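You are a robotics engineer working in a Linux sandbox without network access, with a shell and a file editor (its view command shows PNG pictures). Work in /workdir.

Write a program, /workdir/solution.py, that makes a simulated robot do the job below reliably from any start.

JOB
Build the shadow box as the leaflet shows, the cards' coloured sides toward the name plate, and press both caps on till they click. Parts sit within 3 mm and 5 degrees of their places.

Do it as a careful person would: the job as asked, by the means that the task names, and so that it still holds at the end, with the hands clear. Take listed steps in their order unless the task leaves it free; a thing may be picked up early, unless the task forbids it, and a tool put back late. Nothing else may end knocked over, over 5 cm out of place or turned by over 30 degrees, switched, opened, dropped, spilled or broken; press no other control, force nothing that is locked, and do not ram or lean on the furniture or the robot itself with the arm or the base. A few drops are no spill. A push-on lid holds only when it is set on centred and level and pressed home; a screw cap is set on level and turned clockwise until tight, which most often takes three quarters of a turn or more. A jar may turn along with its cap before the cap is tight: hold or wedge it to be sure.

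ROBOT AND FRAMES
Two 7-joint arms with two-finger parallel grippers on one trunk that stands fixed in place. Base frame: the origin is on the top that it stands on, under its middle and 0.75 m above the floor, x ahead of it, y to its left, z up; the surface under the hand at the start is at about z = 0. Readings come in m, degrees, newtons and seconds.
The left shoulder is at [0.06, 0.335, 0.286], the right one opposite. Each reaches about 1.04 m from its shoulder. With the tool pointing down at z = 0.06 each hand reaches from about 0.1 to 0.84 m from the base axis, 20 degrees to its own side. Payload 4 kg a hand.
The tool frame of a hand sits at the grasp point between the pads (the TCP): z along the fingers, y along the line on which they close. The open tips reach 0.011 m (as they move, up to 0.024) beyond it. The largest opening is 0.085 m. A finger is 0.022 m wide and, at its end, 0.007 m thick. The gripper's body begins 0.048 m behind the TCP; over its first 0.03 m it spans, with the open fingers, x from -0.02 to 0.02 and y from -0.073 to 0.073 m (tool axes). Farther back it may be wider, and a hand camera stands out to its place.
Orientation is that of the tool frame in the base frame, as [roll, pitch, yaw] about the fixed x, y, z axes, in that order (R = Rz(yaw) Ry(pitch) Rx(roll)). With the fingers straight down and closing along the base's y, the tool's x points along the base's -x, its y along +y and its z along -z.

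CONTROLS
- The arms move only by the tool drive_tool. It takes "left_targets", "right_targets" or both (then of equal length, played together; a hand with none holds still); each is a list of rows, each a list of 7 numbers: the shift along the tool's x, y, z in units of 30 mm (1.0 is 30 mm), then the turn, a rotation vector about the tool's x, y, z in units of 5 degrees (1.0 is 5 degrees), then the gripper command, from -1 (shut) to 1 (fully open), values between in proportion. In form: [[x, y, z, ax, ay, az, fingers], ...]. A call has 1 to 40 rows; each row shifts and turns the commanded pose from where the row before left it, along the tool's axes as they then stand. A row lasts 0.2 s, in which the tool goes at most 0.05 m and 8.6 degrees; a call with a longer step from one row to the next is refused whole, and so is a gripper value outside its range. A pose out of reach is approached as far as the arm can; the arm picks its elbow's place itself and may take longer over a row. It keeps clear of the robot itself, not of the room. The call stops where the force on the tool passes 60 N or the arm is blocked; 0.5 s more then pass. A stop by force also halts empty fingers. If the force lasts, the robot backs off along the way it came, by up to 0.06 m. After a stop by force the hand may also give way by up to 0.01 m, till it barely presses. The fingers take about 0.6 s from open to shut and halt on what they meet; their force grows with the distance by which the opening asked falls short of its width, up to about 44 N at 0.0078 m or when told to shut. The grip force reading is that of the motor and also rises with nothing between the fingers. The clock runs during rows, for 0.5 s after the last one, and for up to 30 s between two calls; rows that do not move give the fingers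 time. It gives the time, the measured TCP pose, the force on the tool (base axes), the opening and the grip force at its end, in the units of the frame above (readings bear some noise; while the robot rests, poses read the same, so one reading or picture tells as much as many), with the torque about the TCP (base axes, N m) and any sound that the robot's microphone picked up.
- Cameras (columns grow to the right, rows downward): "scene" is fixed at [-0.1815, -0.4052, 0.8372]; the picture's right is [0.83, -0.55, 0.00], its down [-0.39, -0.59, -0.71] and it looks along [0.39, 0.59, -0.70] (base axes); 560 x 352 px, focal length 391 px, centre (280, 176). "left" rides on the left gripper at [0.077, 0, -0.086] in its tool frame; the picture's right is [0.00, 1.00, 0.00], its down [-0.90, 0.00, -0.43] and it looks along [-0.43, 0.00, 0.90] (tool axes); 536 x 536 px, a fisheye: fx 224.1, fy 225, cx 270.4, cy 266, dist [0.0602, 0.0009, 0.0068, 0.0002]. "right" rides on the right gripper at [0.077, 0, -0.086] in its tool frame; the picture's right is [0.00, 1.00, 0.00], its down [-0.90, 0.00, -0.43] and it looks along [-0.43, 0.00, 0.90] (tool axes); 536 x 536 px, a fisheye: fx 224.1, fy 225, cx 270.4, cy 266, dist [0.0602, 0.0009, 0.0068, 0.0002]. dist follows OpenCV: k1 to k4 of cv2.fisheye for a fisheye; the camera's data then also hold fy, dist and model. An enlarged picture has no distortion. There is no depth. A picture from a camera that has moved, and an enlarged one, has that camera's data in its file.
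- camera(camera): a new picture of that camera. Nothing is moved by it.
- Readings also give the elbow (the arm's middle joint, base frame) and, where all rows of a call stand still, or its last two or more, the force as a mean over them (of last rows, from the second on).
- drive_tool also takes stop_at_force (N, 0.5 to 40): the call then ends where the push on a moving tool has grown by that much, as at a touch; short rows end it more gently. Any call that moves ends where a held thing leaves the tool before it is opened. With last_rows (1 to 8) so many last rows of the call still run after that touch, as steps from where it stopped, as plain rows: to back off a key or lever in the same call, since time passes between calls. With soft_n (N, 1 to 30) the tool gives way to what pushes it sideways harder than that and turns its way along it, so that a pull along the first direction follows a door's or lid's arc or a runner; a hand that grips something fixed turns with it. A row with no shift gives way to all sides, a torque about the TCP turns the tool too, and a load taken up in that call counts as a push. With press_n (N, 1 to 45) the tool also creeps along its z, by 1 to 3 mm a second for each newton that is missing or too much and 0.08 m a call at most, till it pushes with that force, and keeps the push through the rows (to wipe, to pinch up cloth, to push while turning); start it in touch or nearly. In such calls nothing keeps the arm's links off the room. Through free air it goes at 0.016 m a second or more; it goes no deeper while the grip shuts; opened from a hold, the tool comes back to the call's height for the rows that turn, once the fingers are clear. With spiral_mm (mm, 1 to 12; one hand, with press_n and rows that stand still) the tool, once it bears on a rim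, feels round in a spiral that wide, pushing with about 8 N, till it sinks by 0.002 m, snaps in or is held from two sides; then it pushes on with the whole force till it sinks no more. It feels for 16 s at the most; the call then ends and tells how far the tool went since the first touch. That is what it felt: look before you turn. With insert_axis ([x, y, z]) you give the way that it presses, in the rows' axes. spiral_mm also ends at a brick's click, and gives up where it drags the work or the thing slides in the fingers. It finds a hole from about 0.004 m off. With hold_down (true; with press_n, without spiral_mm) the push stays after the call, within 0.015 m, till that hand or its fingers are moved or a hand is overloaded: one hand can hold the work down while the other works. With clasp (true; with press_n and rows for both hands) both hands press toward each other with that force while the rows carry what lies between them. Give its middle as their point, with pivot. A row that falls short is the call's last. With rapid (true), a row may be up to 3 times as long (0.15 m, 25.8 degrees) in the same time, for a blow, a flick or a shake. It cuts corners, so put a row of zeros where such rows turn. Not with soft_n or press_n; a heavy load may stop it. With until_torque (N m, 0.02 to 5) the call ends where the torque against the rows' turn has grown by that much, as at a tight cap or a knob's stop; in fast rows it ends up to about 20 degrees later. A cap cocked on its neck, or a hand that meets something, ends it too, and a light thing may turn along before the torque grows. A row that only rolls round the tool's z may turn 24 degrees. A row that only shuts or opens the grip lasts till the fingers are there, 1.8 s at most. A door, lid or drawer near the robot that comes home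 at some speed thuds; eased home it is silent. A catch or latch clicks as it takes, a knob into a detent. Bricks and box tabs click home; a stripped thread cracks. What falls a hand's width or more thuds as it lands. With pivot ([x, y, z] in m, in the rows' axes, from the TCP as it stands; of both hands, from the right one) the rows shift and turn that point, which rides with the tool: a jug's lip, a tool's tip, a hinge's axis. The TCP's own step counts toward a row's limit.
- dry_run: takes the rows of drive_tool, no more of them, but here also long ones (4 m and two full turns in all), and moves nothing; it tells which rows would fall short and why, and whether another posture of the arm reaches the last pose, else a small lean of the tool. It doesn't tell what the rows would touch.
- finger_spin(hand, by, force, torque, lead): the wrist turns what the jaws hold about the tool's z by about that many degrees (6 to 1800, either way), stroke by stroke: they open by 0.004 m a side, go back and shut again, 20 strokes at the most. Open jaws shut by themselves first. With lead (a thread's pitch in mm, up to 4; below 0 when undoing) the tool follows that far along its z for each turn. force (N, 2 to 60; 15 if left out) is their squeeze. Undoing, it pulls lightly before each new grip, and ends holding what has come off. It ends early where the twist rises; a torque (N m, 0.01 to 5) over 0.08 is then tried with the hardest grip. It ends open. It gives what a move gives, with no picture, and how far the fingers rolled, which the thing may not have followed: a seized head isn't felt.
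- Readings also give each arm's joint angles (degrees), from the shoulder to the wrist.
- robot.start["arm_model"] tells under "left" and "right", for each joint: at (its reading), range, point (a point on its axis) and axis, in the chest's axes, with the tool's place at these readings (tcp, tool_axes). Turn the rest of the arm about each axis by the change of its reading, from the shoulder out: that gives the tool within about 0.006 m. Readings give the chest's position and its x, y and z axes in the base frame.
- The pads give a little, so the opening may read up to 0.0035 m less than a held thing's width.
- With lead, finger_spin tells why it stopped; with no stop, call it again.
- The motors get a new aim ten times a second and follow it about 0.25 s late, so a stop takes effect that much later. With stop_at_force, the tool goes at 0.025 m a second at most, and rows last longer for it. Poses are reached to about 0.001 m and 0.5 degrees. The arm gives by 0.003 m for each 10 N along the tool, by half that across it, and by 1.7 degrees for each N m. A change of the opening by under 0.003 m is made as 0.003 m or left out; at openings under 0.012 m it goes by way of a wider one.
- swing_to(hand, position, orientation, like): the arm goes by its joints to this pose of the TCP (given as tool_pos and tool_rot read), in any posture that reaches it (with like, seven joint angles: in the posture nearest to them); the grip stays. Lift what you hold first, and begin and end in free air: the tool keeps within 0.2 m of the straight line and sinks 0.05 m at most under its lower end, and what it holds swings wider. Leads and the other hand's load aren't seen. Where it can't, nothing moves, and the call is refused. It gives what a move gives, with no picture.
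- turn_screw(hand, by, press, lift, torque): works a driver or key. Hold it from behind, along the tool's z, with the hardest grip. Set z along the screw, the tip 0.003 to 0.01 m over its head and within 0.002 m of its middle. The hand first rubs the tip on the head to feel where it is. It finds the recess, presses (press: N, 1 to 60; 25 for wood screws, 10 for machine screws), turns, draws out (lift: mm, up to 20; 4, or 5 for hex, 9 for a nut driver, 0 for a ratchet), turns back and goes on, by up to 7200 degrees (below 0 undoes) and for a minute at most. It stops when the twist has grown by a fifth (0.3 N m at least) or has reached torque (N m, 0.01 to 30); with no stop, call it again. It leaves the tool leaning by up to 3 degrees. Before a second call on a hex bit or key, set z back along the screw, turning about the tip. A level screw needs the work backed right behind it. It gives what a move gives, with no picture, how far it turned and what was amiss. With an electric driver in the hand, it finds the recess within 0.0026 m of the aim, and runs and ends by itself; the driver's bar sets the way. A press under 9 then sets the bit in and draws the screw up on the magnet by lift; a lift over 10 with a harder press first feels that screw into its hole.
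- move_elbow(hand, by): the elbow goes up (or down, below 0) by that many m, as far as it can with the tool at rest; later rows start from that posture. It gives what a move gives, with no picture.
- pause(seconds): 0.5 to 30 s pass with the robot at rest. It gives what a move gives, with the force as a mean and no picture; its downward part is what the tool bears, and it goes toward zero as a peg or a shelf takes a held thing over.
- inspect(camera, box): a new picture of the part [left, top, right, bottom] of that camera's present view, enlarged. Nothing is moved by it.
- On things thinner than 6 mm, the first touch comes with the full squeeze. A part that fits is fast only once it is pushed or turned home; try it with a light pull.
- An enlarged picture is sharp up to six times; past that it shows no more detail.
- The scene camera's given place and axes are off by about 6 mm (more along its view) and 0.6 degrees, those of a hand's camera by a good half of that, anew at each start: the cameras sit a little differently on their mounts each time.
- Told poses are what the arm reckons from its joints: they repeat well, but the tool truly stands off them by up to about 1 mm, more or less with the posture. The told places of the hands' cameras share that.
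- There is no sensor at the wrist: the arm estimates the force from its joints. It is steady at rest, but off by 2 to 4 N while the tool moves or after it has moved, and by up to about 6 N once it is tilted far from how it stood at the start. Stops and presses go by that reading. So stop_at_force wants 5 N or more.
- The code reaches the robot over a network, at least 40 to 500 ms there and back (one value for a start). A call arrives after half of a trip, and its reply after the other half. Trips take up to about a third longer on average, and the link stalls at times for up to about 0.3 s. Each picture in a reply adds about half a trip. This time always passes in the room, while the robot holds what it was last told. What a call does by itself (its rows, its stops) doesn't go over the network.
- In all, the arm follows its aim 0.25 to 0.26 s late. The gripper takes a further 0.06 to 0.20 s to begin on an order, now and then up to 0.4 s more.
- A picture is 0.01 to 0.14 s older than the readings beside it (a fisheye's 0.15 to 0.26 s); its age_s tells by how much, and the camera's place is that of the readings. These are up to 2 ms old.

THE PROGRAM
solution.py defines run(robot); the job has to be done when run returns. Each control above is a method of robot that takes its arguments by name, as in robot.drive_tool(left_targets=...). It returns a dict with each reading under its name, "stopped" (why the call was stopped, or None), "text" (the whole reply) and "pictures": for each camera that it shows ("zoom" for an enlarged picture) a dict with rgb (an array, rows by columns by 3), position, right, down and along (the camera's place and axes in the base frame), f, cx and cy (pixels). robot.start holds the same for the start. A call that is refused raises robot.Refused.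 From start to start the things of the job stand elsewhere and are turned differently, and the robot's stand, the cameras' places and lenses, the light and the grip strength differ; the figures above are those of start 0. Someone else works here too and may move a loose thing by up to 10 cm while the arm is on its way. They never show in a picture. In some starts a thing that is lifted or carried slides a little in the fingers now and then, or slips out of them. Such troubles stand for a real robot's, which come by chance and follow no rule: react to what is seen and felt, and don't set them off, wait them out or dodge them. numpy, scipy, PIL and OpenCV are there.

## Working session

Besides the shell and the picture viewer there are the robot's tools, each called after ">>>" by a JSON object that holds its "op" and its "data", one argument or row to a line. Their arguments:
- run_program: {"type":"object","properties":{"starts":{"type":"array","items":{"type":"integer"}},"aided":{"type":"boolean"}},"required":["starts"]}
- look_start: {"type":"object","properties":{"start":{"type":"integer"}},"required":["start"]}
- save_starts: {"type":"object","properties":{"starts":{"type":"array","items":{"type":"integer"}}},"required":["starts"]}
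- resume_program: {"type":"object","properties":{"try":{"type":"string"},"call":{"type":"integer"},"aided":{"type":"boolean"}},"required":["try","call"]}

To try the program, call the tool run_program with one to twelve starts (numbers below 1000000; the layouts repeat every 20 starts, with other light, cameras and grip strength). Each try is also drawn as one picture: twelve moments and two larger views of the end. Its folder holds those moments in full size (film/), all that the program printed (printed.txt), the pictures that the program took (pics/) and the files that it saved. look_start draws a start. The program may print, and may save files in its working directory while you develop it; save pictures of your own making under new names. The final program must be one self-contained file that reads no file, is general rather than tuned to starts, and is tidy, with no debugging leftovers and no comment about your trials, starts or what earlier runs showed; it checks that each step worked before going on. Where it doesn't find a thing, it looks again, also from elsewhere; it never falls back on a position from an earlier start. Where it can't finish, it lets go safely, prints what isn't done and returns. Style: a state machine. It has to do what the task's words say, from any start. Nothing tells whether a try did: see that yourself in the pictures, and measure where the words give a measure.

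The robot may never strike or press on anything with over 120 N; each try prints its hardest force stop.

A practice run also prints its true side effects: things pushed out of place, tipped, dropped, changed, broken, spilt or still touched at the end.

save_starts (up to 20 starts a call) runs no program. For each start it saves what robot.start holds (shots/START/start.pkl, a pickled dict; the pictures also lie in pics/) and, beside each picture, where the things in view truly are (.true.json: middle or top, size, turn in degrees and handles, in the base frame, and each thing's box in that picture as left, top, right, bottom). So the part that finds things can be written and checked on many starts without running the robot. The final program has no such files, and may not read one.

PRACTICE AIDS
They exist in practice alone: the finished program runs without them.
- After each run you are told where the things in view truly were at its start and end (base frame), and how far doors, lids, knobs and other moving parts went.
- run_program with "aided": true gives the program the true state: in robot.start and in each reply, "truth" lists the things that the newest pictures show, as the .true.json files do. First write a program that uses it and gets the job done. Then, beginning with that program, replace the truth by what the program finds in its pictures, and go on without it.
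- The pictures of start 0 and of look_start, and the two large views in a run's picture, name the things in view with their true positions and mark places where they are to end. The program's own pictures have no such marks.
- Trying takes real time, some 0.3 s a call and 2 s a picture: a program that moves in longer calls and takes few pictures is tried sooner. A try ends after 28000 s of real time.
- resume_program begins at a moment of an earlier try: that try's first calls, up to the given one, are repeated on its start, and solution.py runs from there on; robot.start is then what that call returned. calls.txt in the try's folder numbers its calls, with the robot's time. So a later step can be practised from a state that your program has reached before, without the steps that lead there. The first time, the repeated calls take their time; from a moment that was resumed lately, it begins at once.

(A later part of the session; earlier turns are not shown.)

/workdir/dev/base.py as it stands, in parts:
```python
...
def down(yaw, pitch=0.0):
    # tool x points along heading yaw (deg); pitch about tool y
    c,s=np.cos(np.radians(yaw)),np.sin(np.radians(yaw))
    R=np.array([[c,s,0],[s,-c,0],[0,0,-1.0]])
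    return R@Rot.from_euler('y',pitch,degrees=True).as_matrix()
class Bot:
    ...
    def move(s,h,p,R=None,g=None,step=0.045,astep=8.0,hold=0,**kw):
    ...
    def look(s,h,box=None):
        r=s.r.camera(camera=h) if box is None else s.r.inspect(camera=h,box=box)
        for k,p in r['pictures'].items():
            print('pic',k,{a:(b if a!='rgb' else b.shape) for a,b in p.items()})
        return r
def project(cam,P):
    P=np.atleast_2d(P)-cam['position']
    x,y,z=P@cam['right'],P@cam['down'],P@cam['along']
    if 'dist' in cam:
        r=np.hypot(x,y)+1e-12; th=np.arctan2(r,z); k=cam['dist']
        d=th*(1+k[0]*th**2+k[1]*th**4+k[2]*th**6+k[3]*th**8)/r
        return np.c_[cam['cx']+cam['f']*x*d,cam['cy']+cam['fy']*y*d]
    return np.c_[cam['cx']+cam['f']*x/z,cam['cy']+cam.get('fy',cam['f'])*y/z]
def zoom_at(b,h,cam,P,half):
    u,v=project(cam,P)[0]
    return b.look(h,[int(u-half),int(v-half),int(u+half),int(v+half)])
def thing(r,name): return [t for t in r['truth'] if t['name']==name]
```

>>> {"op": "run_program", "data": {
  "starts": [0],
  "aided": true
}}

```text
start 0: the program ran to its end; ended at 4 s after 14 calls; force stops 0; side effects: none; picture: runs/003_start0/film.png
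truly, at the start (base frame, m): shadow box frame middle [0.217, 0.128, 0.071], turned 79.0 degrees; blue sky card middle [0.383, 0.44, 0.063], turned -84.0 degrees; pink ridge card middle [0.239, 0.424, 0.063], turned -84.0 degrees; orange ridge card middle [0.311, 0.432, 0.063], turned -84.0 degrees; red ridge card middle [0.168, 0.416, 0.063], turned -84.0 degrees; purple ridge card middle [0.347, 0.436, 0.063], turned -84.0 degrees; teal ridge card middle [0.204, 0.42, 0.063], turned -84.0 degrees; gold window card middle [0.275, 0.428, 0.063], turned -84.0 degrees; frosted roof middle [0.329, -0.141, 0.028], turned -85.0 degrees; gold pin cap middle [0.235, -0.22, 0.018], turned -64.0 degrees; gold pin cap middle [0.22, -0.181, 0.018], turned -85.0 degrees; shadow box leaflet middle [0.542, 0.144, 0.133], turned -89.0 degrees; roof board middle [0.304, -0.144, 0.008], turned -85.0 degrees; teal t-shirt middle [0.275, 0.681, 0.032], its own corners (two of the hem, then the upper outer ends) [[0.354, 0.685, 0.001], [0.282, 0.677, 0.001], [0.225, 0.779, 0.001], [0.329, 0.604, 0.001]], the middle of its top edge [0.191, 0.704, 0.005], 20% lying open; card stand middle [0.275, 0.428, 0.015], turned -84.0 degrees
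truly, at the end (base frame, m): shadow box frame middle [0.217, 0.128, 0.071], turned 79.0 degrees; blue sky card middle [0.383, 0.44, 0.063], turned -84.0 degrees; pink ridge card middle [0.239, 0.424, 0.063], turned -84.0 degrees; orange ridge card middle [0.311, 0.432, 0.063], turned -84.0 degrees; red ridge card middle [0.168, 0.416, 0.063], turned -84.0 degrees; purple ridge card middle [0.347, 0.436, 0.063], turned -84.0 degrees; teal ridge card middle [0.204, 0.42, 0.063], turned -84.0 degrees; gold window card middle [0.275, 0.428, 0.063], turned -84.0 degrees; frosted roof middle [0.329, -0.141, 0.028], turned -85.0 degrees; gold pin cap middle [0.22, -0.181, 0.018], turned -85.0 degrees; shadow box leaflet middle [0.542, 0.144, 0.133], turned -89.0 degrees; teal t-shirt middle [0.275, 0.681, 0.032], its own corners (two of the hem, then the upper outer ends) [[0.354, 0.685, 0.001], [0.282, 0.677, 0.001], [0.225, 0.779, 0.001], [0.329, 0.604, 0.001]], the middle of its top edge [0.191, 0.704, 0.005], 20% lying open; roof board middle [0.304, -0.144, 0.008], turned -85.0 degrees; card stand middle [0.275, 0.428, 0.015], turned -84.0 degrees
_s': 0.246, 'rgb': (536, 536, 3)}
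pic zoom {'position': array([0.2463, 0.1397, 0.2367]), 'right': array([0.   , 1.   , 0.001]), 'down': array([ 0.1607, -0.001 ,  0.987 ]), 'along': array([ 0.987 ,  0.    , -0.1607]), 'f': 1166.6, 'cx': 829.8, 'cy': 165.9, 'age_s': 0.237, 'rgb': (536, 536, 3)}
pic zoom {'position': array([0.2463, 0.1397, 0.2367]), 'right': array([1.e-04, 1.e+00, 9.e-04]), 'down': array([ 0.1608, -0.001 ,  0.987 ]), 'along': array([ 0.987 ,  0.    , -0.1608]), 'f': 1033.9, 'cx': -344.9, 'cy': 539.5, 'age_s': 0.26, 'rgb': (536, 536, 3)}
pic zoom {'position': array([0.2463, 0.1396, 0.2367]), 'right': array([2.e-04, 1.e+00, 9.e-04]), 'down': array([ 1.608e-01, -9.000e-04,  9.870e-01]), 'along': array([ 9.870e-01, -1.000e-04, -1.608e-01]), 'f': 1295.0, 'cx': 4.7, 'cy': 599.0, 'age_s': 0.26, 'rgb': (536, 536, 3)}
pic zoom {'position': array([0.2463, 0.1396, 0.2367]), 'right': array([2.e-04, 1.e+00, 9.e-04]), 'down': array([ 1.608e-01, -9.000e-04,  9.870e-01]), 'along': array([ 9.870e-01, -1.000e-04, -1.608e-01]), 'f': 1298.4, 'cx': 517.7, 'cy': 599.2, 'age_s': 0.25, 'rgb': (536, 536, 3)}
pic zoom {'position': array([0.2463, 0.1396, 0.2367]), 'right': array([2.e-04, 1.e+00, 9.e-04]), 'down': array([ 1.608e-01, -9.000e-04,  9.870e-01]), 'along': array([ 9.870e-01, -2.000e-04, -1.608e-01]), 'f': 1055.7, 'cx': 861.3, 'cy': 547.7, 'age_s': 0.251, 'rgb': (536, 536, 3)}
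pic zoom {'position': array([0.2463, 0.1396, 0.2367]), 'right': array([2.e-04, 1.e+00, 9.e-04]), 'down': array([ 1.608e-01, -9.000e-04,  9.870e-01]), 'along': array([ 9.870e-01, -2.000e-04, -1.608e-01]), 'f': 846.5, 'cx': -313.3, 'cy': 834.5, 'age_s': 0.241, 'rgb': (536, 536, 3)}
pic zoom {'position': array([0.2463, 0.1396, 0.2367]), 'right': array([2.e-04, 1.e+00, 9.e-04]), 'down': array([ 1.609e-01, -9.000e-04,  9.870e-01]), 'along': array([ 9.870e-01, -2.000e-04, -1.609e-01]), 'f': 1000.8, 'cx': 27.4, 'cy': 919.5, 'age_s': 0.231, 'rgb': (536, 536, 3)}
pic zoom {'position': array([0.2463, 0.1396, 0.2367]), 'right': array([2.e-04, 1.e+00, 9.e-04]), 'down': array([ 0.1609, -0.001 ,  0.987 ]), 'along': array([ 9.870e-01, -2.000e-04, -1.609e-01]), 'f': 1004.8, 'cx': 497.0, 'cy': 921.0, 'age_s': 0.254, 'rgb': (536, 536, 3)}
pic zoom {'position': array([0.2463, 0.1396, 0.2367]), 'right': array([2.e-04, 1.e+00, 1.e-03]), 'down': array([ 0.1609, -0.001 ,  0.987 ]), 'along': array([ 9.870e-01, -2.000e-04, -1.609e-01]), 'f': 869.4, 'cx': 833.7, 'cy': 843.9, 'age_s': 0.255, 'rgb': (536, 536, 3)}
```

```bash
cd /workdir; cat > dev/mosaic.py <<'E'
import sys,glob
from PIL import Image
# usage: mosaic.py out cols rot files...
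out,cols,rot=sys.argv[1],int(sys.argv[2]),int(sys.argv[3]); fs=sys.argv[4:]
ims=[Image.open(f).convert('RGB').rotate(rot) for f in fs]
w=max(i.width for i in ims);h=max(i.height for i in ims)
W=Image.new('RGB',(w*cols,h*((len(ims)+cols-1)//cols)))
for k,i in enumerate(ims): W.paste(i,(w*(k%cols),h*(k//cols)))
W.save(out)
E
python3 dev/mosaic.py /tmp/m.png 4 180 runs/003_start0/pics/*zoom.png
```

```text
(no output)
```

View /tmp/m.png

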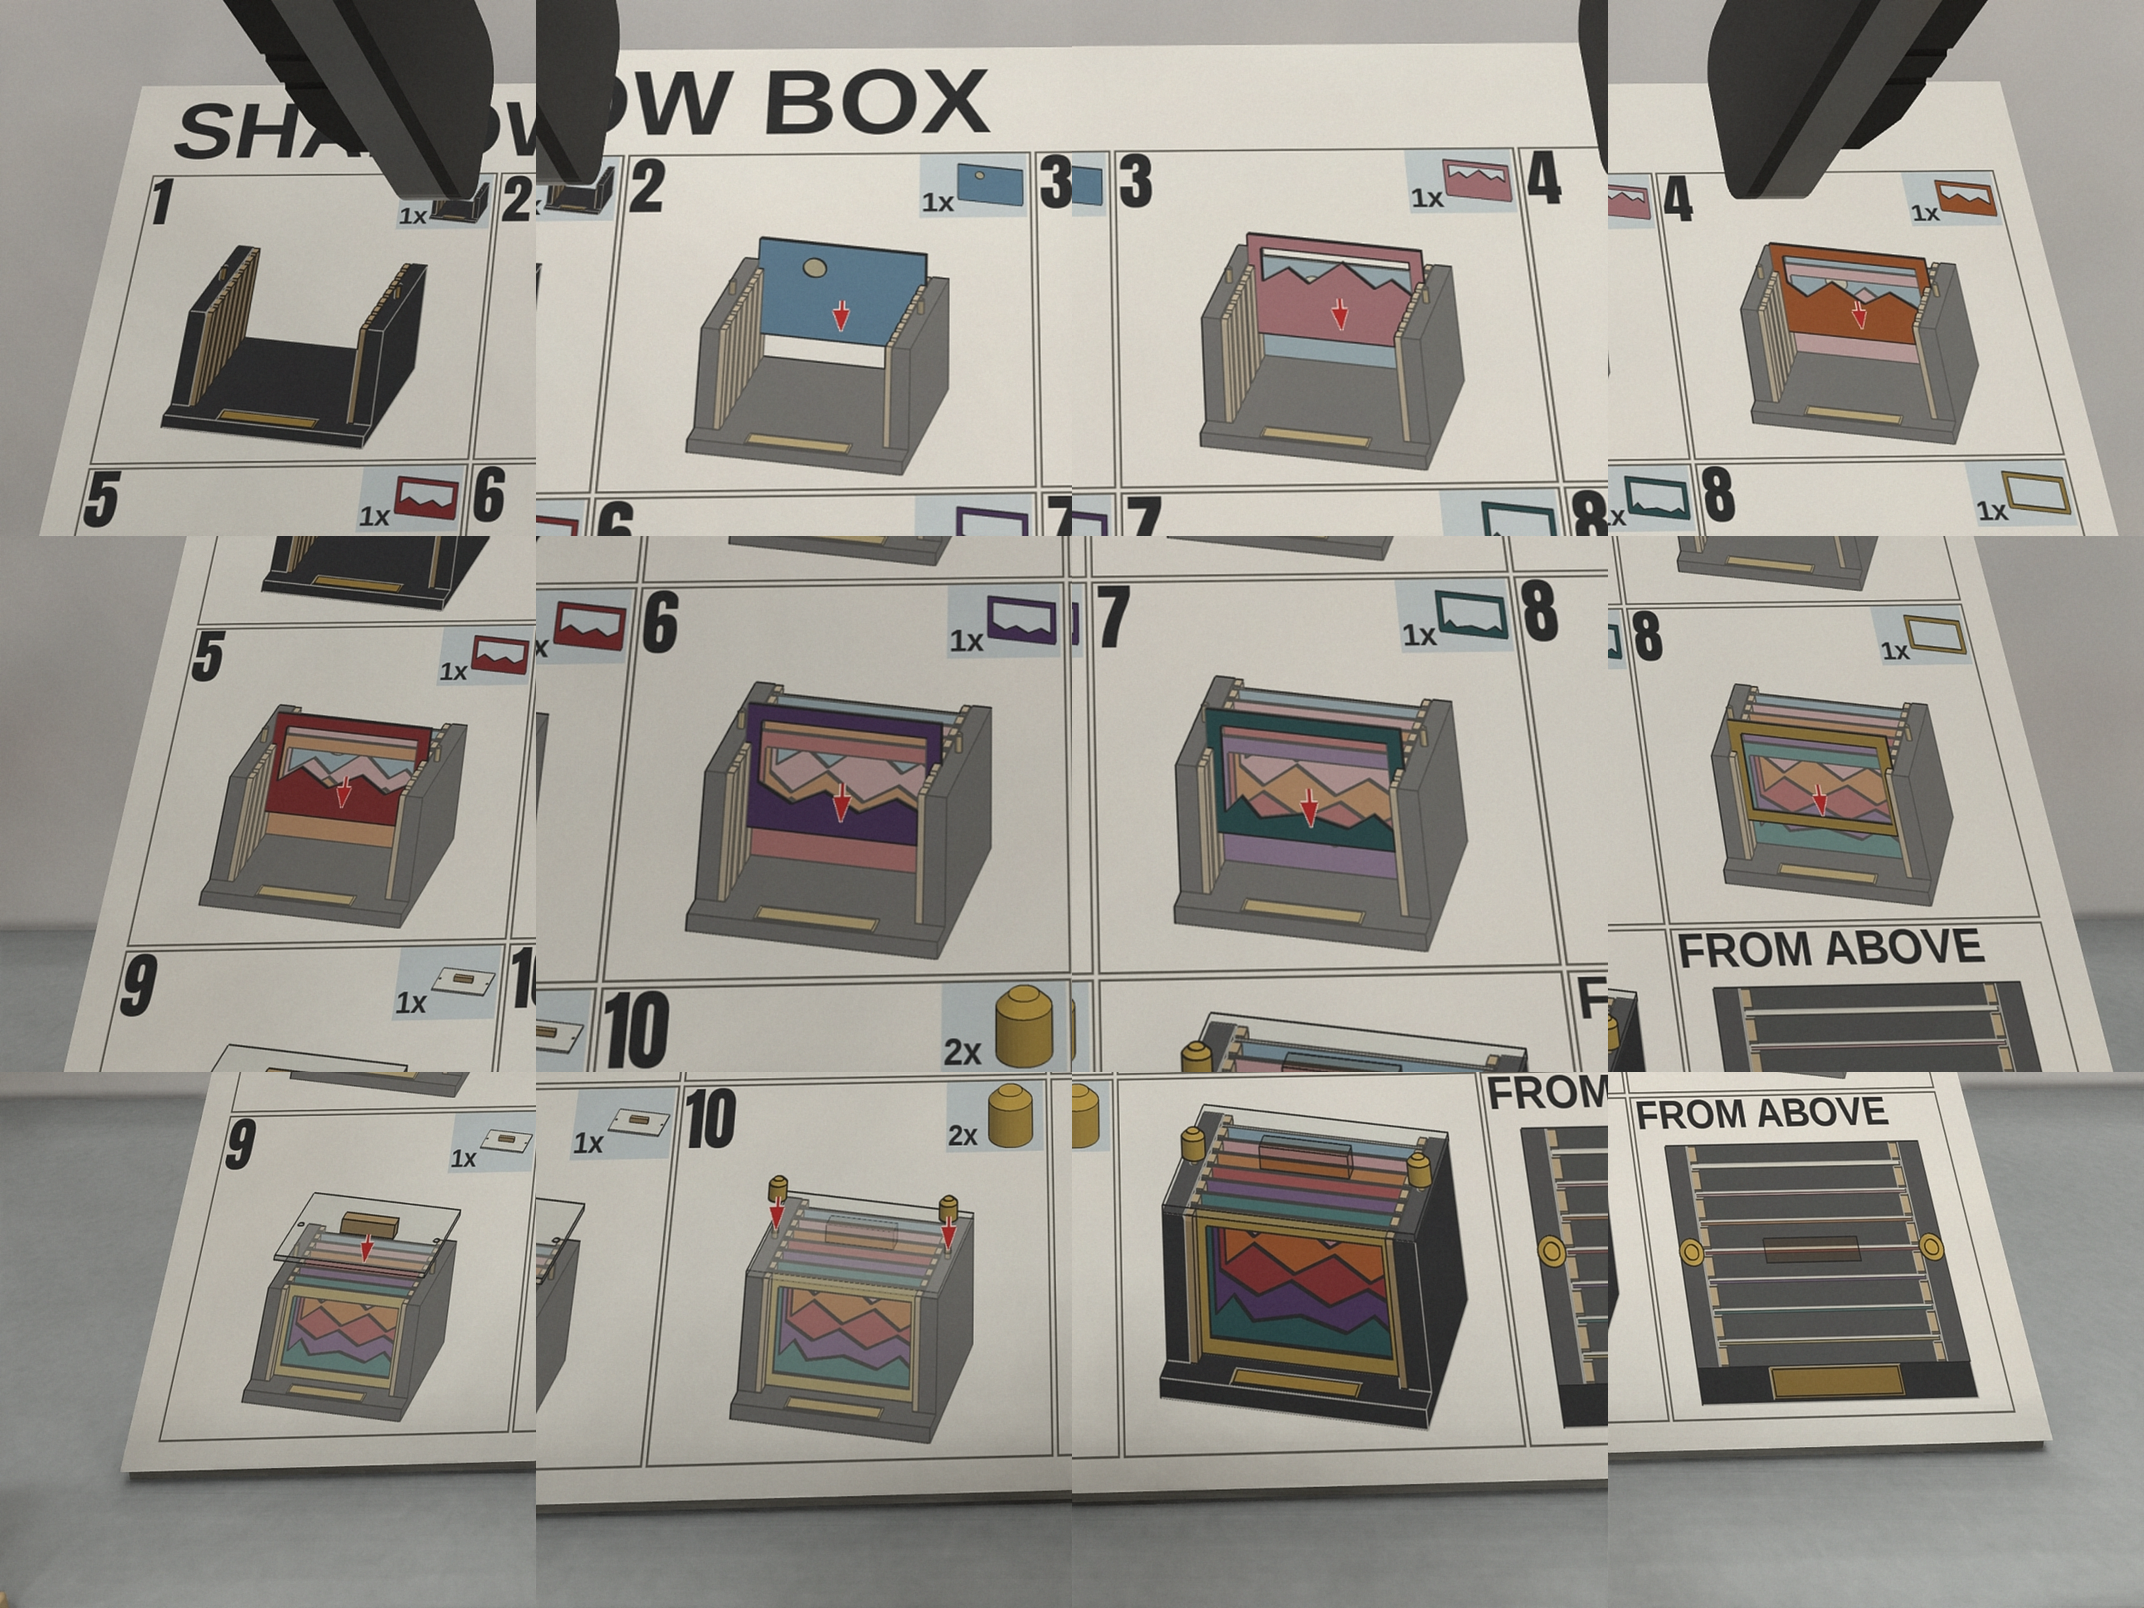

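```bash
cd /workdir; cat dev/base.py > solution.py; cat >> solution.py <<'E'
def run(robot):
    b=Bot(robot)
    f=thing(robot.start,'shadow box frame')[0]
    c=np.array(f['centre']); a=np.radians(f['yaw'])
    ex=np.array([np.cos(a),np.sin(a),0]); ey=np.array([-np.sin(a),np.cos(a),0])
    c[2]=0
    W=lambda x,y,z: c+ex*x+ey*y+np.array([0,0,z])
    h='right'
    # camera right above the middle, looking straight down
    def cam_to(pos,yaw,pitch):
        R=down(yaw,pitch)
        b.move(h,np.array(pos)-R@np.array([0.077,0,-0.086]),R,hold=2)
        return b.look(h)['pictures'][h]
    cam=cam_to(W(0,0.01,0.34),f['yaw']+90,0)
    zoom_at(b,h,cam,W(0,0.01,0.13),130)
    for x in (-0.085,0.085):
        for y in (-0.035,0.011,0.055):
            zoom_at(b,h,cam,W(x,y,0.13),42)
    cam=cam_to(W(0.08,0.011,0.27),f['yaw']+90,0)
    zoom_at(b,h,cam,W(0.085,0.011,0.13),45)
    zoom_at(b,h,cam,W(-0.085,0.011,0.13),45)
    zoom_at(b,h,cam,W(-0.085,0.011,0.08),80)
    zoom_at(b,h,cam,W(-0.085,0.011,0.02),45)
E
```

```text
(no output)
```

>>> {"op": "run_program", "data": {
  "starts": [0],
  "aided": true
}}

```text
start 0: the program ran to its end; ended at 4 s after 15 calls; force stops 0; side effects: none; picture: runs/004_start0/film.png
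truly, at the start (base frame, m): shadow box frame middle [0.217, 0.128, 0.071], turned 79.0 degrees; blue sky card middle [0.383, 0.44, 0.063], turned -84.0 degrees; pink ridge card middle [0.239, 0.424, 0.063], turned -84.0 degrees; orange ridge card middle [0.311, 0.432, 0.063], turned -84.0 degrees; red ridge card middle [0.168, 0.416, 0.063], turned -84.0 degrees; purple ridge card middle [0.347, 0.436, 0.063], turned -84.0 degrees; teal ridge card middle [0.204, 0.42, 0.063], turned -84.0 degrees; gold window card middle [0.275, 0.428, 0.063], turned -84.0 degrees; frosted roof middle [0.329, -0.141, 0.028], turned -85.0 degrees; gold pin cap middle [0.235, -0.22, 0.018], turned -64.0 degrees; gold pin cap middle [0.22, -0.181, 0.018], turned -85.0 degrees; shadow box leaflet middle [0.542, 0.144, 0.133], turned -89.0 degrees; roof board middle [0.304, -0.144, 0.008], turned -85.0 degrees; teal t-shirt middle [0.275, 0.681, 0.032], its own corners (two of the hem, then the upper outer ends) [[0.354, 0.685, 0.001], [0.282, 0.677, 0.001], [0.225, 0.779, 0.001], [0.329, 0.604, 0.001]], the middle of its top edge [0.191, 0.704, 0.005], 20% lying open; card stand middle [0.275, 0.428, 0.015], turned -84.0 degrees
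truly, at the end (base frame, m): shadow box frame middle [0.217, 0.128, 0.071], turned 79.0 degrees; blue sky card middle [0.383, 0.44, 0.063], turned -84.0 degrees; pink ridge card middle [0.239, 0.424, 0.063], turned -84.0 degrees; orange ridge card middle [0.311, 0.432, 0.063], turned -84.0 degrees; red ridge card middle [0.168, 0.416, 0.063], turned -84.0 degrees; purple ridge card middle [0.347, 0.436, 0.063], turned -84.0 degrees; teal ridge card middle [0.204, 0.42, 0.063], turned -84.0 degrees; gold window card middle [0.275, 0.428, 0.063], turned -84.0 degrees; frosted roof middle [0.329, -0.141, 0.028], turned -85.0 degrees; gold pin cap middle [0.235, -0.22, 0.018], turned -64.0 degrees; gold pin cap middle [0.22, -0.181, 0.018], turned -85.0 degrees; shadow box leaflet middle [0.542, 0.144, 0.133], turned -89.0 degrees; card stand middle [0.275, 0.428, 0.015], turned -84.0 degrees; teal t-shirt middle [0.275, 0.681, 0.032], its own corners (two of the hem, then the upper outer ends) [[0.354, 0.685, 0.001], [0.282, 0.677, 0.001], [0.225, 0.779, 0.001], [0.329, 0.604, 0.001]], the middle of its top edge [0.191, 0.704, 0.005], 20% lying open; roof board middle [0.304, -0.144, 0.008], turned -85.0 degrees
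18]), 'down': array([ 0.8875, -0.1697,  0.4284]), 'along': array([ 0.4204, -0.0824, -0.9036]), 'f': 782.3, 'cx': 694.8, 'cy': 930.1, 'age_s': 0.248, 'rgb': (536, 536, 3)}
pic zoom {'position': array([0.2086, 0.1294, 0.3414]), 'right': array([ 0.1886,  0.982 , -0.0018]), 'down': array([ 0.8875, -0.1697,  0.4284]), 'along': array([ 0.4204, -0.0824, -0.9036]), 'f': 1157.2, 'cx': -227.8, 'cy': 574.0, 'age_s': 0.248, 'rgb': (536, 536, 3)}
pic zoom {'position': array([0.2086, 0.1294, 0.3414]), 'right': array([ 0.1885,  0.9821, -0.0018]), 'down': array([ 0.8875, -0.1696,  0.4284]), 'along': array([ 0.4204, -0.0824, -0.9036]), 'f': 1011.9, 'cx': -222.6, 'cy': 804.9, 'age_s': 0.239, 'rgb': (536, 536, 3)}
pic zoom {'position': array([0.2086, 0.1294, 0.3414]), 'right': array([ 0.1885,  0.9821, -0.0018]), 'down': array([ 0.8875, -0.1696,  0.4284]), 'along': array([ 0.4204, -0.0824, -0.9036]), 'f': 784.1, 'cx': -165.2, 'cy': 926.8, 'age_s': 0.262, 'rgb': (536, 536, 3)}
move right [0.2971 0.1939 0.184 ] err [ 0.4  0.1 -0.1] 0.22 None [65.7, 41.5, 0.6, 68.4, -0.5, 69.9, 104.0] [0.1, -0.9, 1.8] 0.0851 []
pic right {'position': array([0.2229, 0.2081, 0.2706]), 'right': array([0.1888, 0.982 , 0.0033]), 'down': array([ 0.8861, -0.1717,  0.4305]), 'along': array([ 0.4233, -0.0784, -0.9026]), 'f': 224.1, 'cx': 270.4, 'cy': 266.0, 'fy': 225.0, 'dist': array([0.0602, 0.0009, 0.0068, 0.0002]), 'model': 'fisheye', 'age_s': 0.259, 'rgb': (536, 536, 3)}
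pic zoom {'position': array([0.2229, 0.2081, 0.2706]), 'right': array([0.1888, 0.982 , 0.0034]), 'down': array([ 0.8861, -0.1718,  0.4306]), 'along': array([ 0.4234, -0.0783, -0.9025]), 'f': 1073.9, 'cx': 224.7, 'cy': 823.1, 'age_s': 0.259, 'rgb': (536, 536, 3)}
pic zoom {'position': array([0.2229, 0.208 , 0.2707]), 'right': array([0.1888, 0.982 , 0.0035]), 'down': array([ 0.8861, -0.1718,  0.4306]), 'along': array([ 0.4234, -0.0783, -0.9025]), 'f': 273.6, 'cx': 586.6, 'cy': 586.6, 'age_s': 0.259, 'rgb': (536, 536, 3)}
pic zoom {'position': array([0.2229, 0.208 , 0.2707]), 'right': array([0.1888, 0.982 , 0.0035]), 'down': array([ 0.886 , -0.1718,  0.4306]), 'along': array([ 0.4234, -0.0783, -0.9025]), 'f': 254.4, 'cx': 545.3, 'cy': 545.3, 'age_s': 0.259, 'rgb': (536, 536, 3)}
pic zoom {'position': array([0.2229, 0.208 , 0.2708]), 'right': array([0.1888, 0.982 , 0.0035]), 'down': array([ 0.886 , -0.1718,  0.4306]), 'along': array([ 0.4234, -0.0782, -0.9025]), 'f': 750.0, 'cx': 876.4, 'cy': 678.0, 'age_s': 0.239, 'rgb': (536, 536, 3)}
```

```bash
cd /workdir; python3 dev/mosaic.py /tmp/m.png 4 0 runs/004_start0/pics/*zoom.png
```

```text
(no output)
```

View /tmp/m.png

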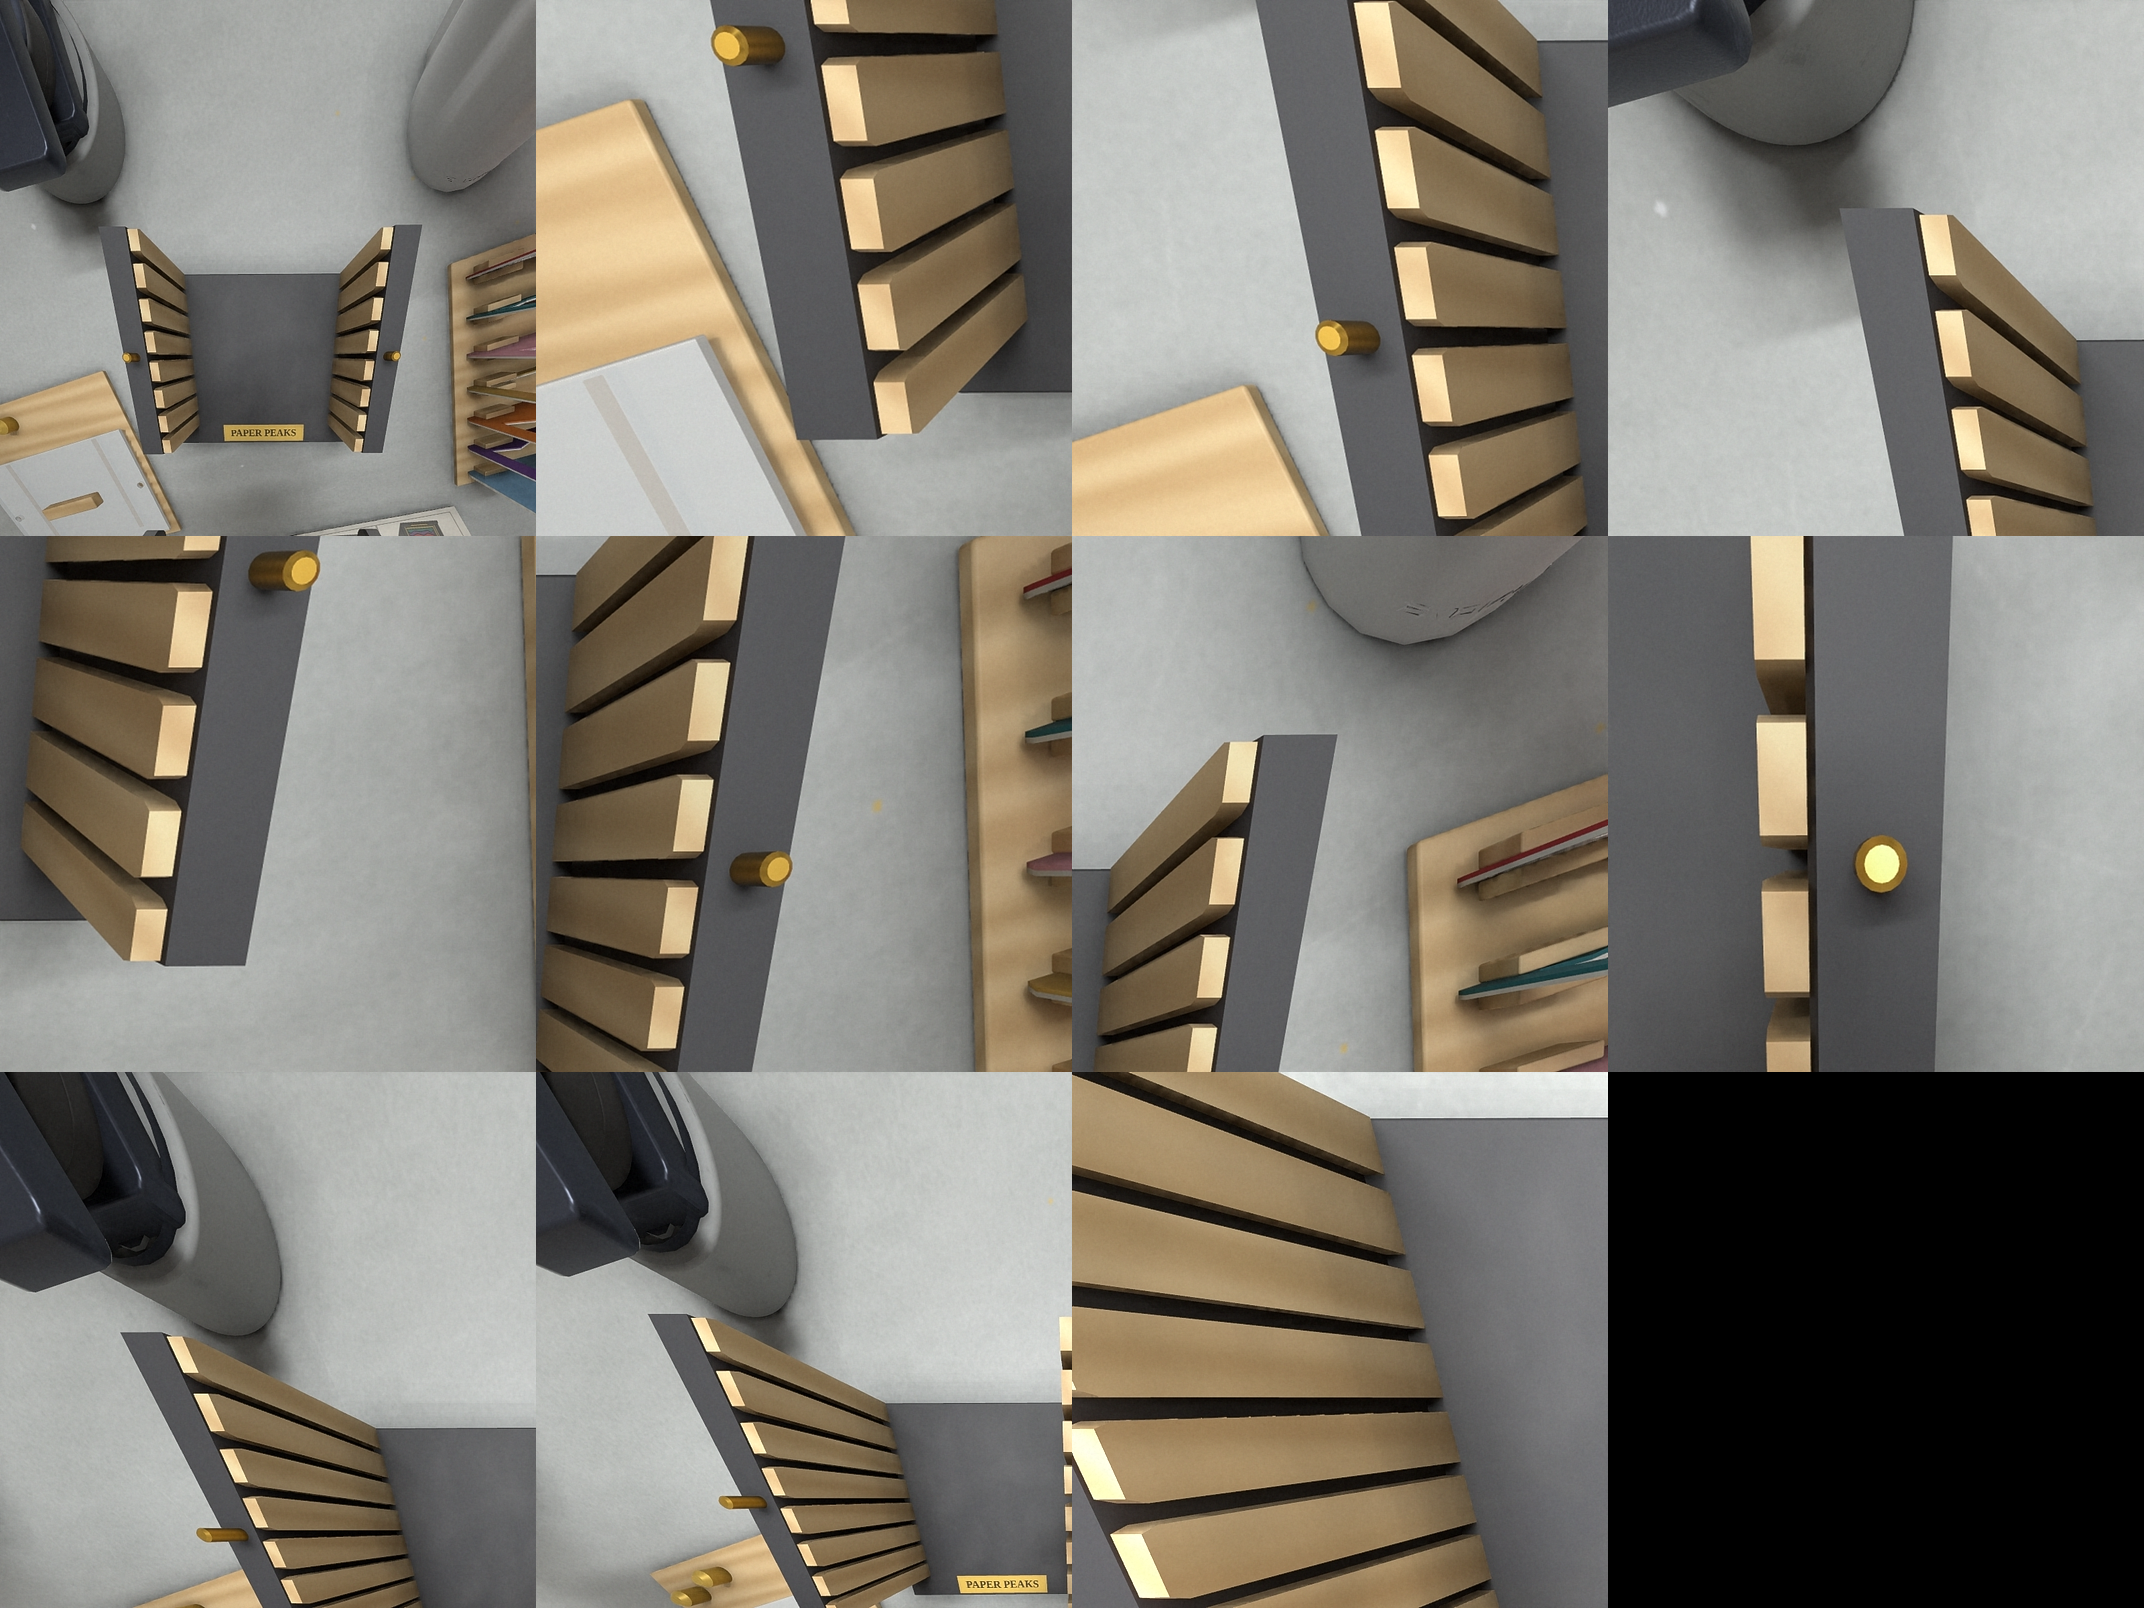

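```bash
cd /workdir; cat >> dev/base.py <<'E'
def frame_of(t):
    c=np.array(t['centre']); a=np.radians(t['yaw']); c[2]=0
    ex=np.array([np.cos(a),np.sin(a),0]); ey=np.array([-np.sin(a),np.cos(a),0])
    return lambda x,y,z: c+ex*x+ey*y+np.array([0,0,z])
def cam_to(b,h,pos,yaw,pitch):
    R=down(yaw,pitch)
    b.move(h,np.array(pos)-R@np.array([0.077,0,-0.086]),R,hold=2)
    return b.look(h)['pictures'][h]
E
sed -i "s/            print('pic',k.*/            pass/" dev/base.py
cat dev/base.py > solution.py; cat >> solution.py <<'E'
def run(robot):
    b=Bot(robot)
    st=thing(robot.start,'card stand')[0]; W=frame_of(st)
    h='left'
    cam=cam_to(b,h,W(0,-0.06,0.36),180,0)
    zoom_at(b,h,cam,W(0,0,0.1),110)
    cam=cam_to(b,h,W(0.06,0,0.30),st['yaw']+180,0)
    zoom_at(b,h,cam,W(0,0,0.1),110)
    zoom_at(b,h,cam,W(0.06,0,0.1),50)
    zoom_at(b,h,cam,W(-0.06,0,0.1),50)
    h='right'
    rf=thing(robot.start,'frosted roof')[0]; W=frame_of(rf)
    cam=cam_to(b,h,W(0,-0.06,0.24),180,0)
    zoom_at(b,h,cam,W(0,0,0.02),110)
    zoom_at(b,h,cam,W(0,0,0.02),45)
    zoom_at(b,h,cam,W(0.09,0,0.02),45)
    for c in thing(robot.start,'gold pin cap'):
        print(c)
        zoom_at(b,h,cam,c['centre'],45)
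    cam=cam_to(b,h,[0.17,-0.27,0.17],90,-10)
    zoom_at(b,h,cam,[0.171,-0.384,0.009],45)
    cam=cam_to(b,h,[0.17,-0.48,0.17],270,-10)
    zoom_at(b,h,cam,[0.171,-0.384,0.009],45)
    zoom_at(b,h,cam,W(0.09,0,0.02),60)
E
```

```text
(no output)
```

>>> {"op": "run_program", "data": {
  "starts": [8],
  "aided": true
}}

```text
start 8: the program crashed; ended at 7 s after 6 calls; force stops 0; side effects: none; picture: runs/005_start8/film.png
truly, at the start (base frame, m): shadow box frame middle [0.203, -0.003, 0.071], turned 146.0 degrees; blue sky card middle [0.384, 0.257, 0.063], turned -89.0 degrees; pink ridge card middle [0.24, 0.254, 0.063], turned -89.0 degrees; orange ridge card middle [0.312, 0.256, 0.063], turned -89.0 degrees; red ridge card middle [0.168, 0.252, 0.063], turned -89.0 degrees; purple ridge card middle [0.348, 0.256, 0.063], turned -89.0 degrees; teal ridge card middle [0.204, 0.253, 0.063], turned -89.0 degrees; gold window card middle [0.276, 0.255, 0.063], turned -89.0 degrees; frosted roof middle [0.293, -0.265, 0.028], turned -90.0 degrees; gold pin cap middle [0.194, -0.209, 0.018], turned 16.0 degrees; gold pin cap middle [0.171, -0.384, 0.009], turned 0.0 degrees; shadow box leaflet middle [0.533, 0.049, 0.133], turned -88.0 degrees; card stand middle [0.276, 0.255, 0.015], turned -89.0 degrees; roof board middle [0.268, -0.265, 0.008], turned -90.0 degrees
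truly, at the end (base frame, m): shadow box frame middle [0.203, -0.003, 0.071], turned 146.0 degrees; blue sky card middle [0.384, 0.257, 0.063], turned -89.0 degrees; pink ridge card middle [0.24, 0.254, 0.063], turned -89.0 degrees; orange ridge card middle [0.312, 0.256, 0.063], turned -89.0 degrees; red ridge card middle [0.168, 0.252, 0.063], turned -89.0 degrees; purple ridge card middle [0.348, 0.256, 0.063], turned -89.0 degrees; teal ridge card middle [0.204, 0.253, 0.063], turned -89.0 degrees; gold window card middle [0.276, 0.255, 0.063], turned -89.0 degrees; frosted roof middle [0.293, -0.265, 0.028], turned -90.0 degrees; gold pin cap middle [0.194, -0.209, 0.018], turned 16.0 degrees; gold pin cap middle [0.171, -0.384, 0.009], turned 0.0 degrees; card stand middle [0.276, 0.255, 0.015], turned -89.0 degrees; shadow box leaflet middle [0.533, 0.049, 0.133], turned -88.0 degrees; roof board middle [0.268, -0.265, 0.008], turned -90.0 degrees
move left [0.293 0.254 0.274] err [-0.  -0.1 -0.1] 0.0 None [29.2, -6.5, 10.1, 119.0, 1.2, 67.5, 160.5] [0.2, -1.0, 0.9] 0.0852 []
move left [0.2784 0.118  0.214 ] err [ 0.2 -0.4 -0.2] 0.1 None [158.1, -38.7, 81.7, 120.2, 40.6, 71.7, 175.4] [0.6, -0.5, -0.5] 0.0852 []
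Traceback (most recent call last):
  File "solution.py", line 66, in run
    zoom_at(b,h,cam,W(0,0,0.1),110)
    ~~~~~~~^^^^^^^^^^^^^^^^^^^^^^^^
  File "solution.py", line 49, in zoom_at
    return b.look(h,[int(u-half),int(v-half),int(u+half),int(v+half)])
           ~~~~~~^^^^^^^^^^^^^^^^^^^^^^^^^^^^^^^^^^^^^^^^^^^^^^^^^^^^^
  File "solution.py", line 35, in look
    r=s.r.camera(camera=h) if box is None else s.r.inspect(camera=h,box=box)
                                               ~~~~~~~~~~~^^^^^^^^^^^^^^^^^^
Refused: -15 is not a number from 0 to 536
```

```bash
cd /workdir; python3 - <<'E'
s=open('dev/base.py').read()
s=s.replace("""    u,v=project(cam,P)[0]
    return b.look""","""    u,v=np.clip(project(cam,P)[0],half,536-half)
    return b.look""")
open('dev/base.py','w').write(s)
t=open('solution.py').read()
t=s+t[t.index('def run('):]
t=t.replace("W(0.06,0,0.30),st['yaw']+180,0","W(-0.06,0,0.30),st['yaw']+360,0").replace("[0.17,-0.27,0.17],90,-10","[0.17,-0.27,0.19],90,-10").replace("    cam=cam_to(b,h,[0.17,-0.48,0.17],270,-10)\n","    cam=cam_to(b,h,[0.2,-0.40,0.2],180,0)\n    cam=cam_to(b,h,[0.2,-0.50,0.19],270,-10)\n")
open('solution.py','w').write(t)
E
```

```text
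(no output)
```

>>> {"op": "run_program", "data": {
  "starts": [8],
  "aided": true
}}

```text
start 8: the program ran to its end; ended at 21 s after 24 calls; force stops 0; side effects: none; picture: runs/006_start8/film.png
truly, at the start (base frame, m): shadow box frame middle [0.203, -0.003, 0.071], turned 146.0 degrees; blue sky card middle [0.384, 0.257, 0.063], turned -89.0 degrees; pink ridge card middle [0.24, 0.254, 0.063], turned -89.0 degrees; orange ridge card middle [0.312, 0.256, 0.063], turned -89.0 degrees; red ridge card middle [0.168, 0.252, 0.063], turned -89.0 degrees; purple ridge card middle [0.348, 0.256, 0.063], turned -89.0 degrees; teal ridge card middle [0.204, 0.253, 0.063], turned -89.0 degrees; gold window card middle [0.276, 0.255, 0.063], turned -89.0 degrees; frosted roof middle [0.293, -0.265, 0.028], turned -90.0 degrees; gold pin cap middle [0.194, -0.209, 0.018], turned 16.0 degrees; gold pin cap middle [0.171, -0.384, 0.009], turned 0.0 degrees; shadow box leaflet middle [0.533, 0.049, 0.133], turned -88.0 degrees; card stand middle [0.276, 0.255, 0.015], turned -89.0 degrees; roof board middle [0.268, -0.265, 0.008], turned -90.0 degrees
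truly, at the end (base frame, m): shadow box frame middle [0.203, -0.003, 0.071], turned 146.0 degrees; blue sky card middle [0.384, 0.257, 0.063], turned -89.0 degrees; pink ridge card middle [0.24, 0.254, 0.063], turned -89.0 degrees; orange ridge card middle [0.312, 0.256, 0.063], turned -89.0 degrees; red ridge card middle [0.168, 0.252, 0.063], turned -89.0 degrees; purple ridge card middle [0.348, 0.256, 0.063], turned -89.0 degrees; teal ridge card middle [0.204, 0.253, 0.063], turned -89.0 degrees; gold window card middle [0.276, 0.255, 0.063], turned -89.0 degrees; frosted roof middle [0.293, -0.265, 0.028], turned -90.0 degrees; gold pin cap middle [0.194, -0.209, 0.018], turned 16.0 degrees; gold pin cap middle [0.171, -0.384, 0.009], turned 0.0 degrees; roof board middle [0.268, -0.265, 0.008], turned -90.0 degrees; teal t-shirt middle [0.275, 0.531, 0.032], its own corners (two of the hem, then the upper outer ends) [[0.354, 0.535, 0.001], [0.282, 0.527, 0.001], [0.226, 0.629, 0.001], [0.33, 0.454, 0.001]], the middle of its top edge [0.191, 0.554, 0.005], 20% lying open; card stand middle [0.276, 0.255, 0.015], turned -89.0 degrees; shadow box leaflet middle [0.533, 0.049, 0.133], turned -88.0 degrees
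move left [0.293 0.254 0.274] err [-0.  -0.1 -0.1] 0.0 None [29.2, -6.5, 10.1, 119.0, 1.2, 67.5, 160.5] [0.2, -1.0, 0.9] 0.0852 []
move left [0.2736 0.392  0.214 ] err [ 0.1  0.4 -0.2] 0.25 None [6.7, -5.5, 21.6, 130.4, 2.3, 54.9, 102.6] [-0.3, 0.3, 0.6] 0.0852 []
move right [ 0.31  -0.265  0.154] err [-0.9 -0.1  0. ] 0.17 None [-12.4, 9.3, -29.8, 131.4, 7.0, 40.7, 157.7] [0.0, -0.5, -0.6] 0.0852 []
{'name': 'gold pin cap', 'centre': [0.194, -0.209, 0.018], 'size': [0.018, 0.018, 0.02], 'yaw': 16.0, 'tilt': 0, 'foot_top_z': [0.008, 0.028]}
{'name': 'gold pin cap', 'centre': [0.171, -0.384, 0.009], 'size': [0.018, 0.018, 0.02], 'yaw': 0.0, 'tilt': 88, 'foot_top_z': [-0.004, 0.021]}
move right [ 0.17   -0.3608  0.1187] err [72.7 49.1 18.4] 46.35 None [-9.7, 1.2, -23.8, 145.1, 10.2, 33.5, 113.6] [-0.4, 0.3, -1.2] 0.0852 []
move right [ 0.277 -0.4    0.114] err [ 0.   0.  -0.3] 0.47 None [-53.9, 15.4, -41.8, 139.4, 19.7, 30.8, 175.8] [0.1, 0.7, -0.2] 0.0852 []
move right [ 0.2    -0.4092  0.1187] err [18.3  2.  -0.6] 20.91 None [-78.3, 83.3, -127.5, 144.8, 53.5, 96.6, 175.4] [-2.5, -0.1, -1.6] 0.0852 []
```

```bash
cd /workdir; python3 dev/mosaic.py /tmp/m.png 4 0 runs/006_start8/pics/*zoom.png
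```

```text
(no output)
```

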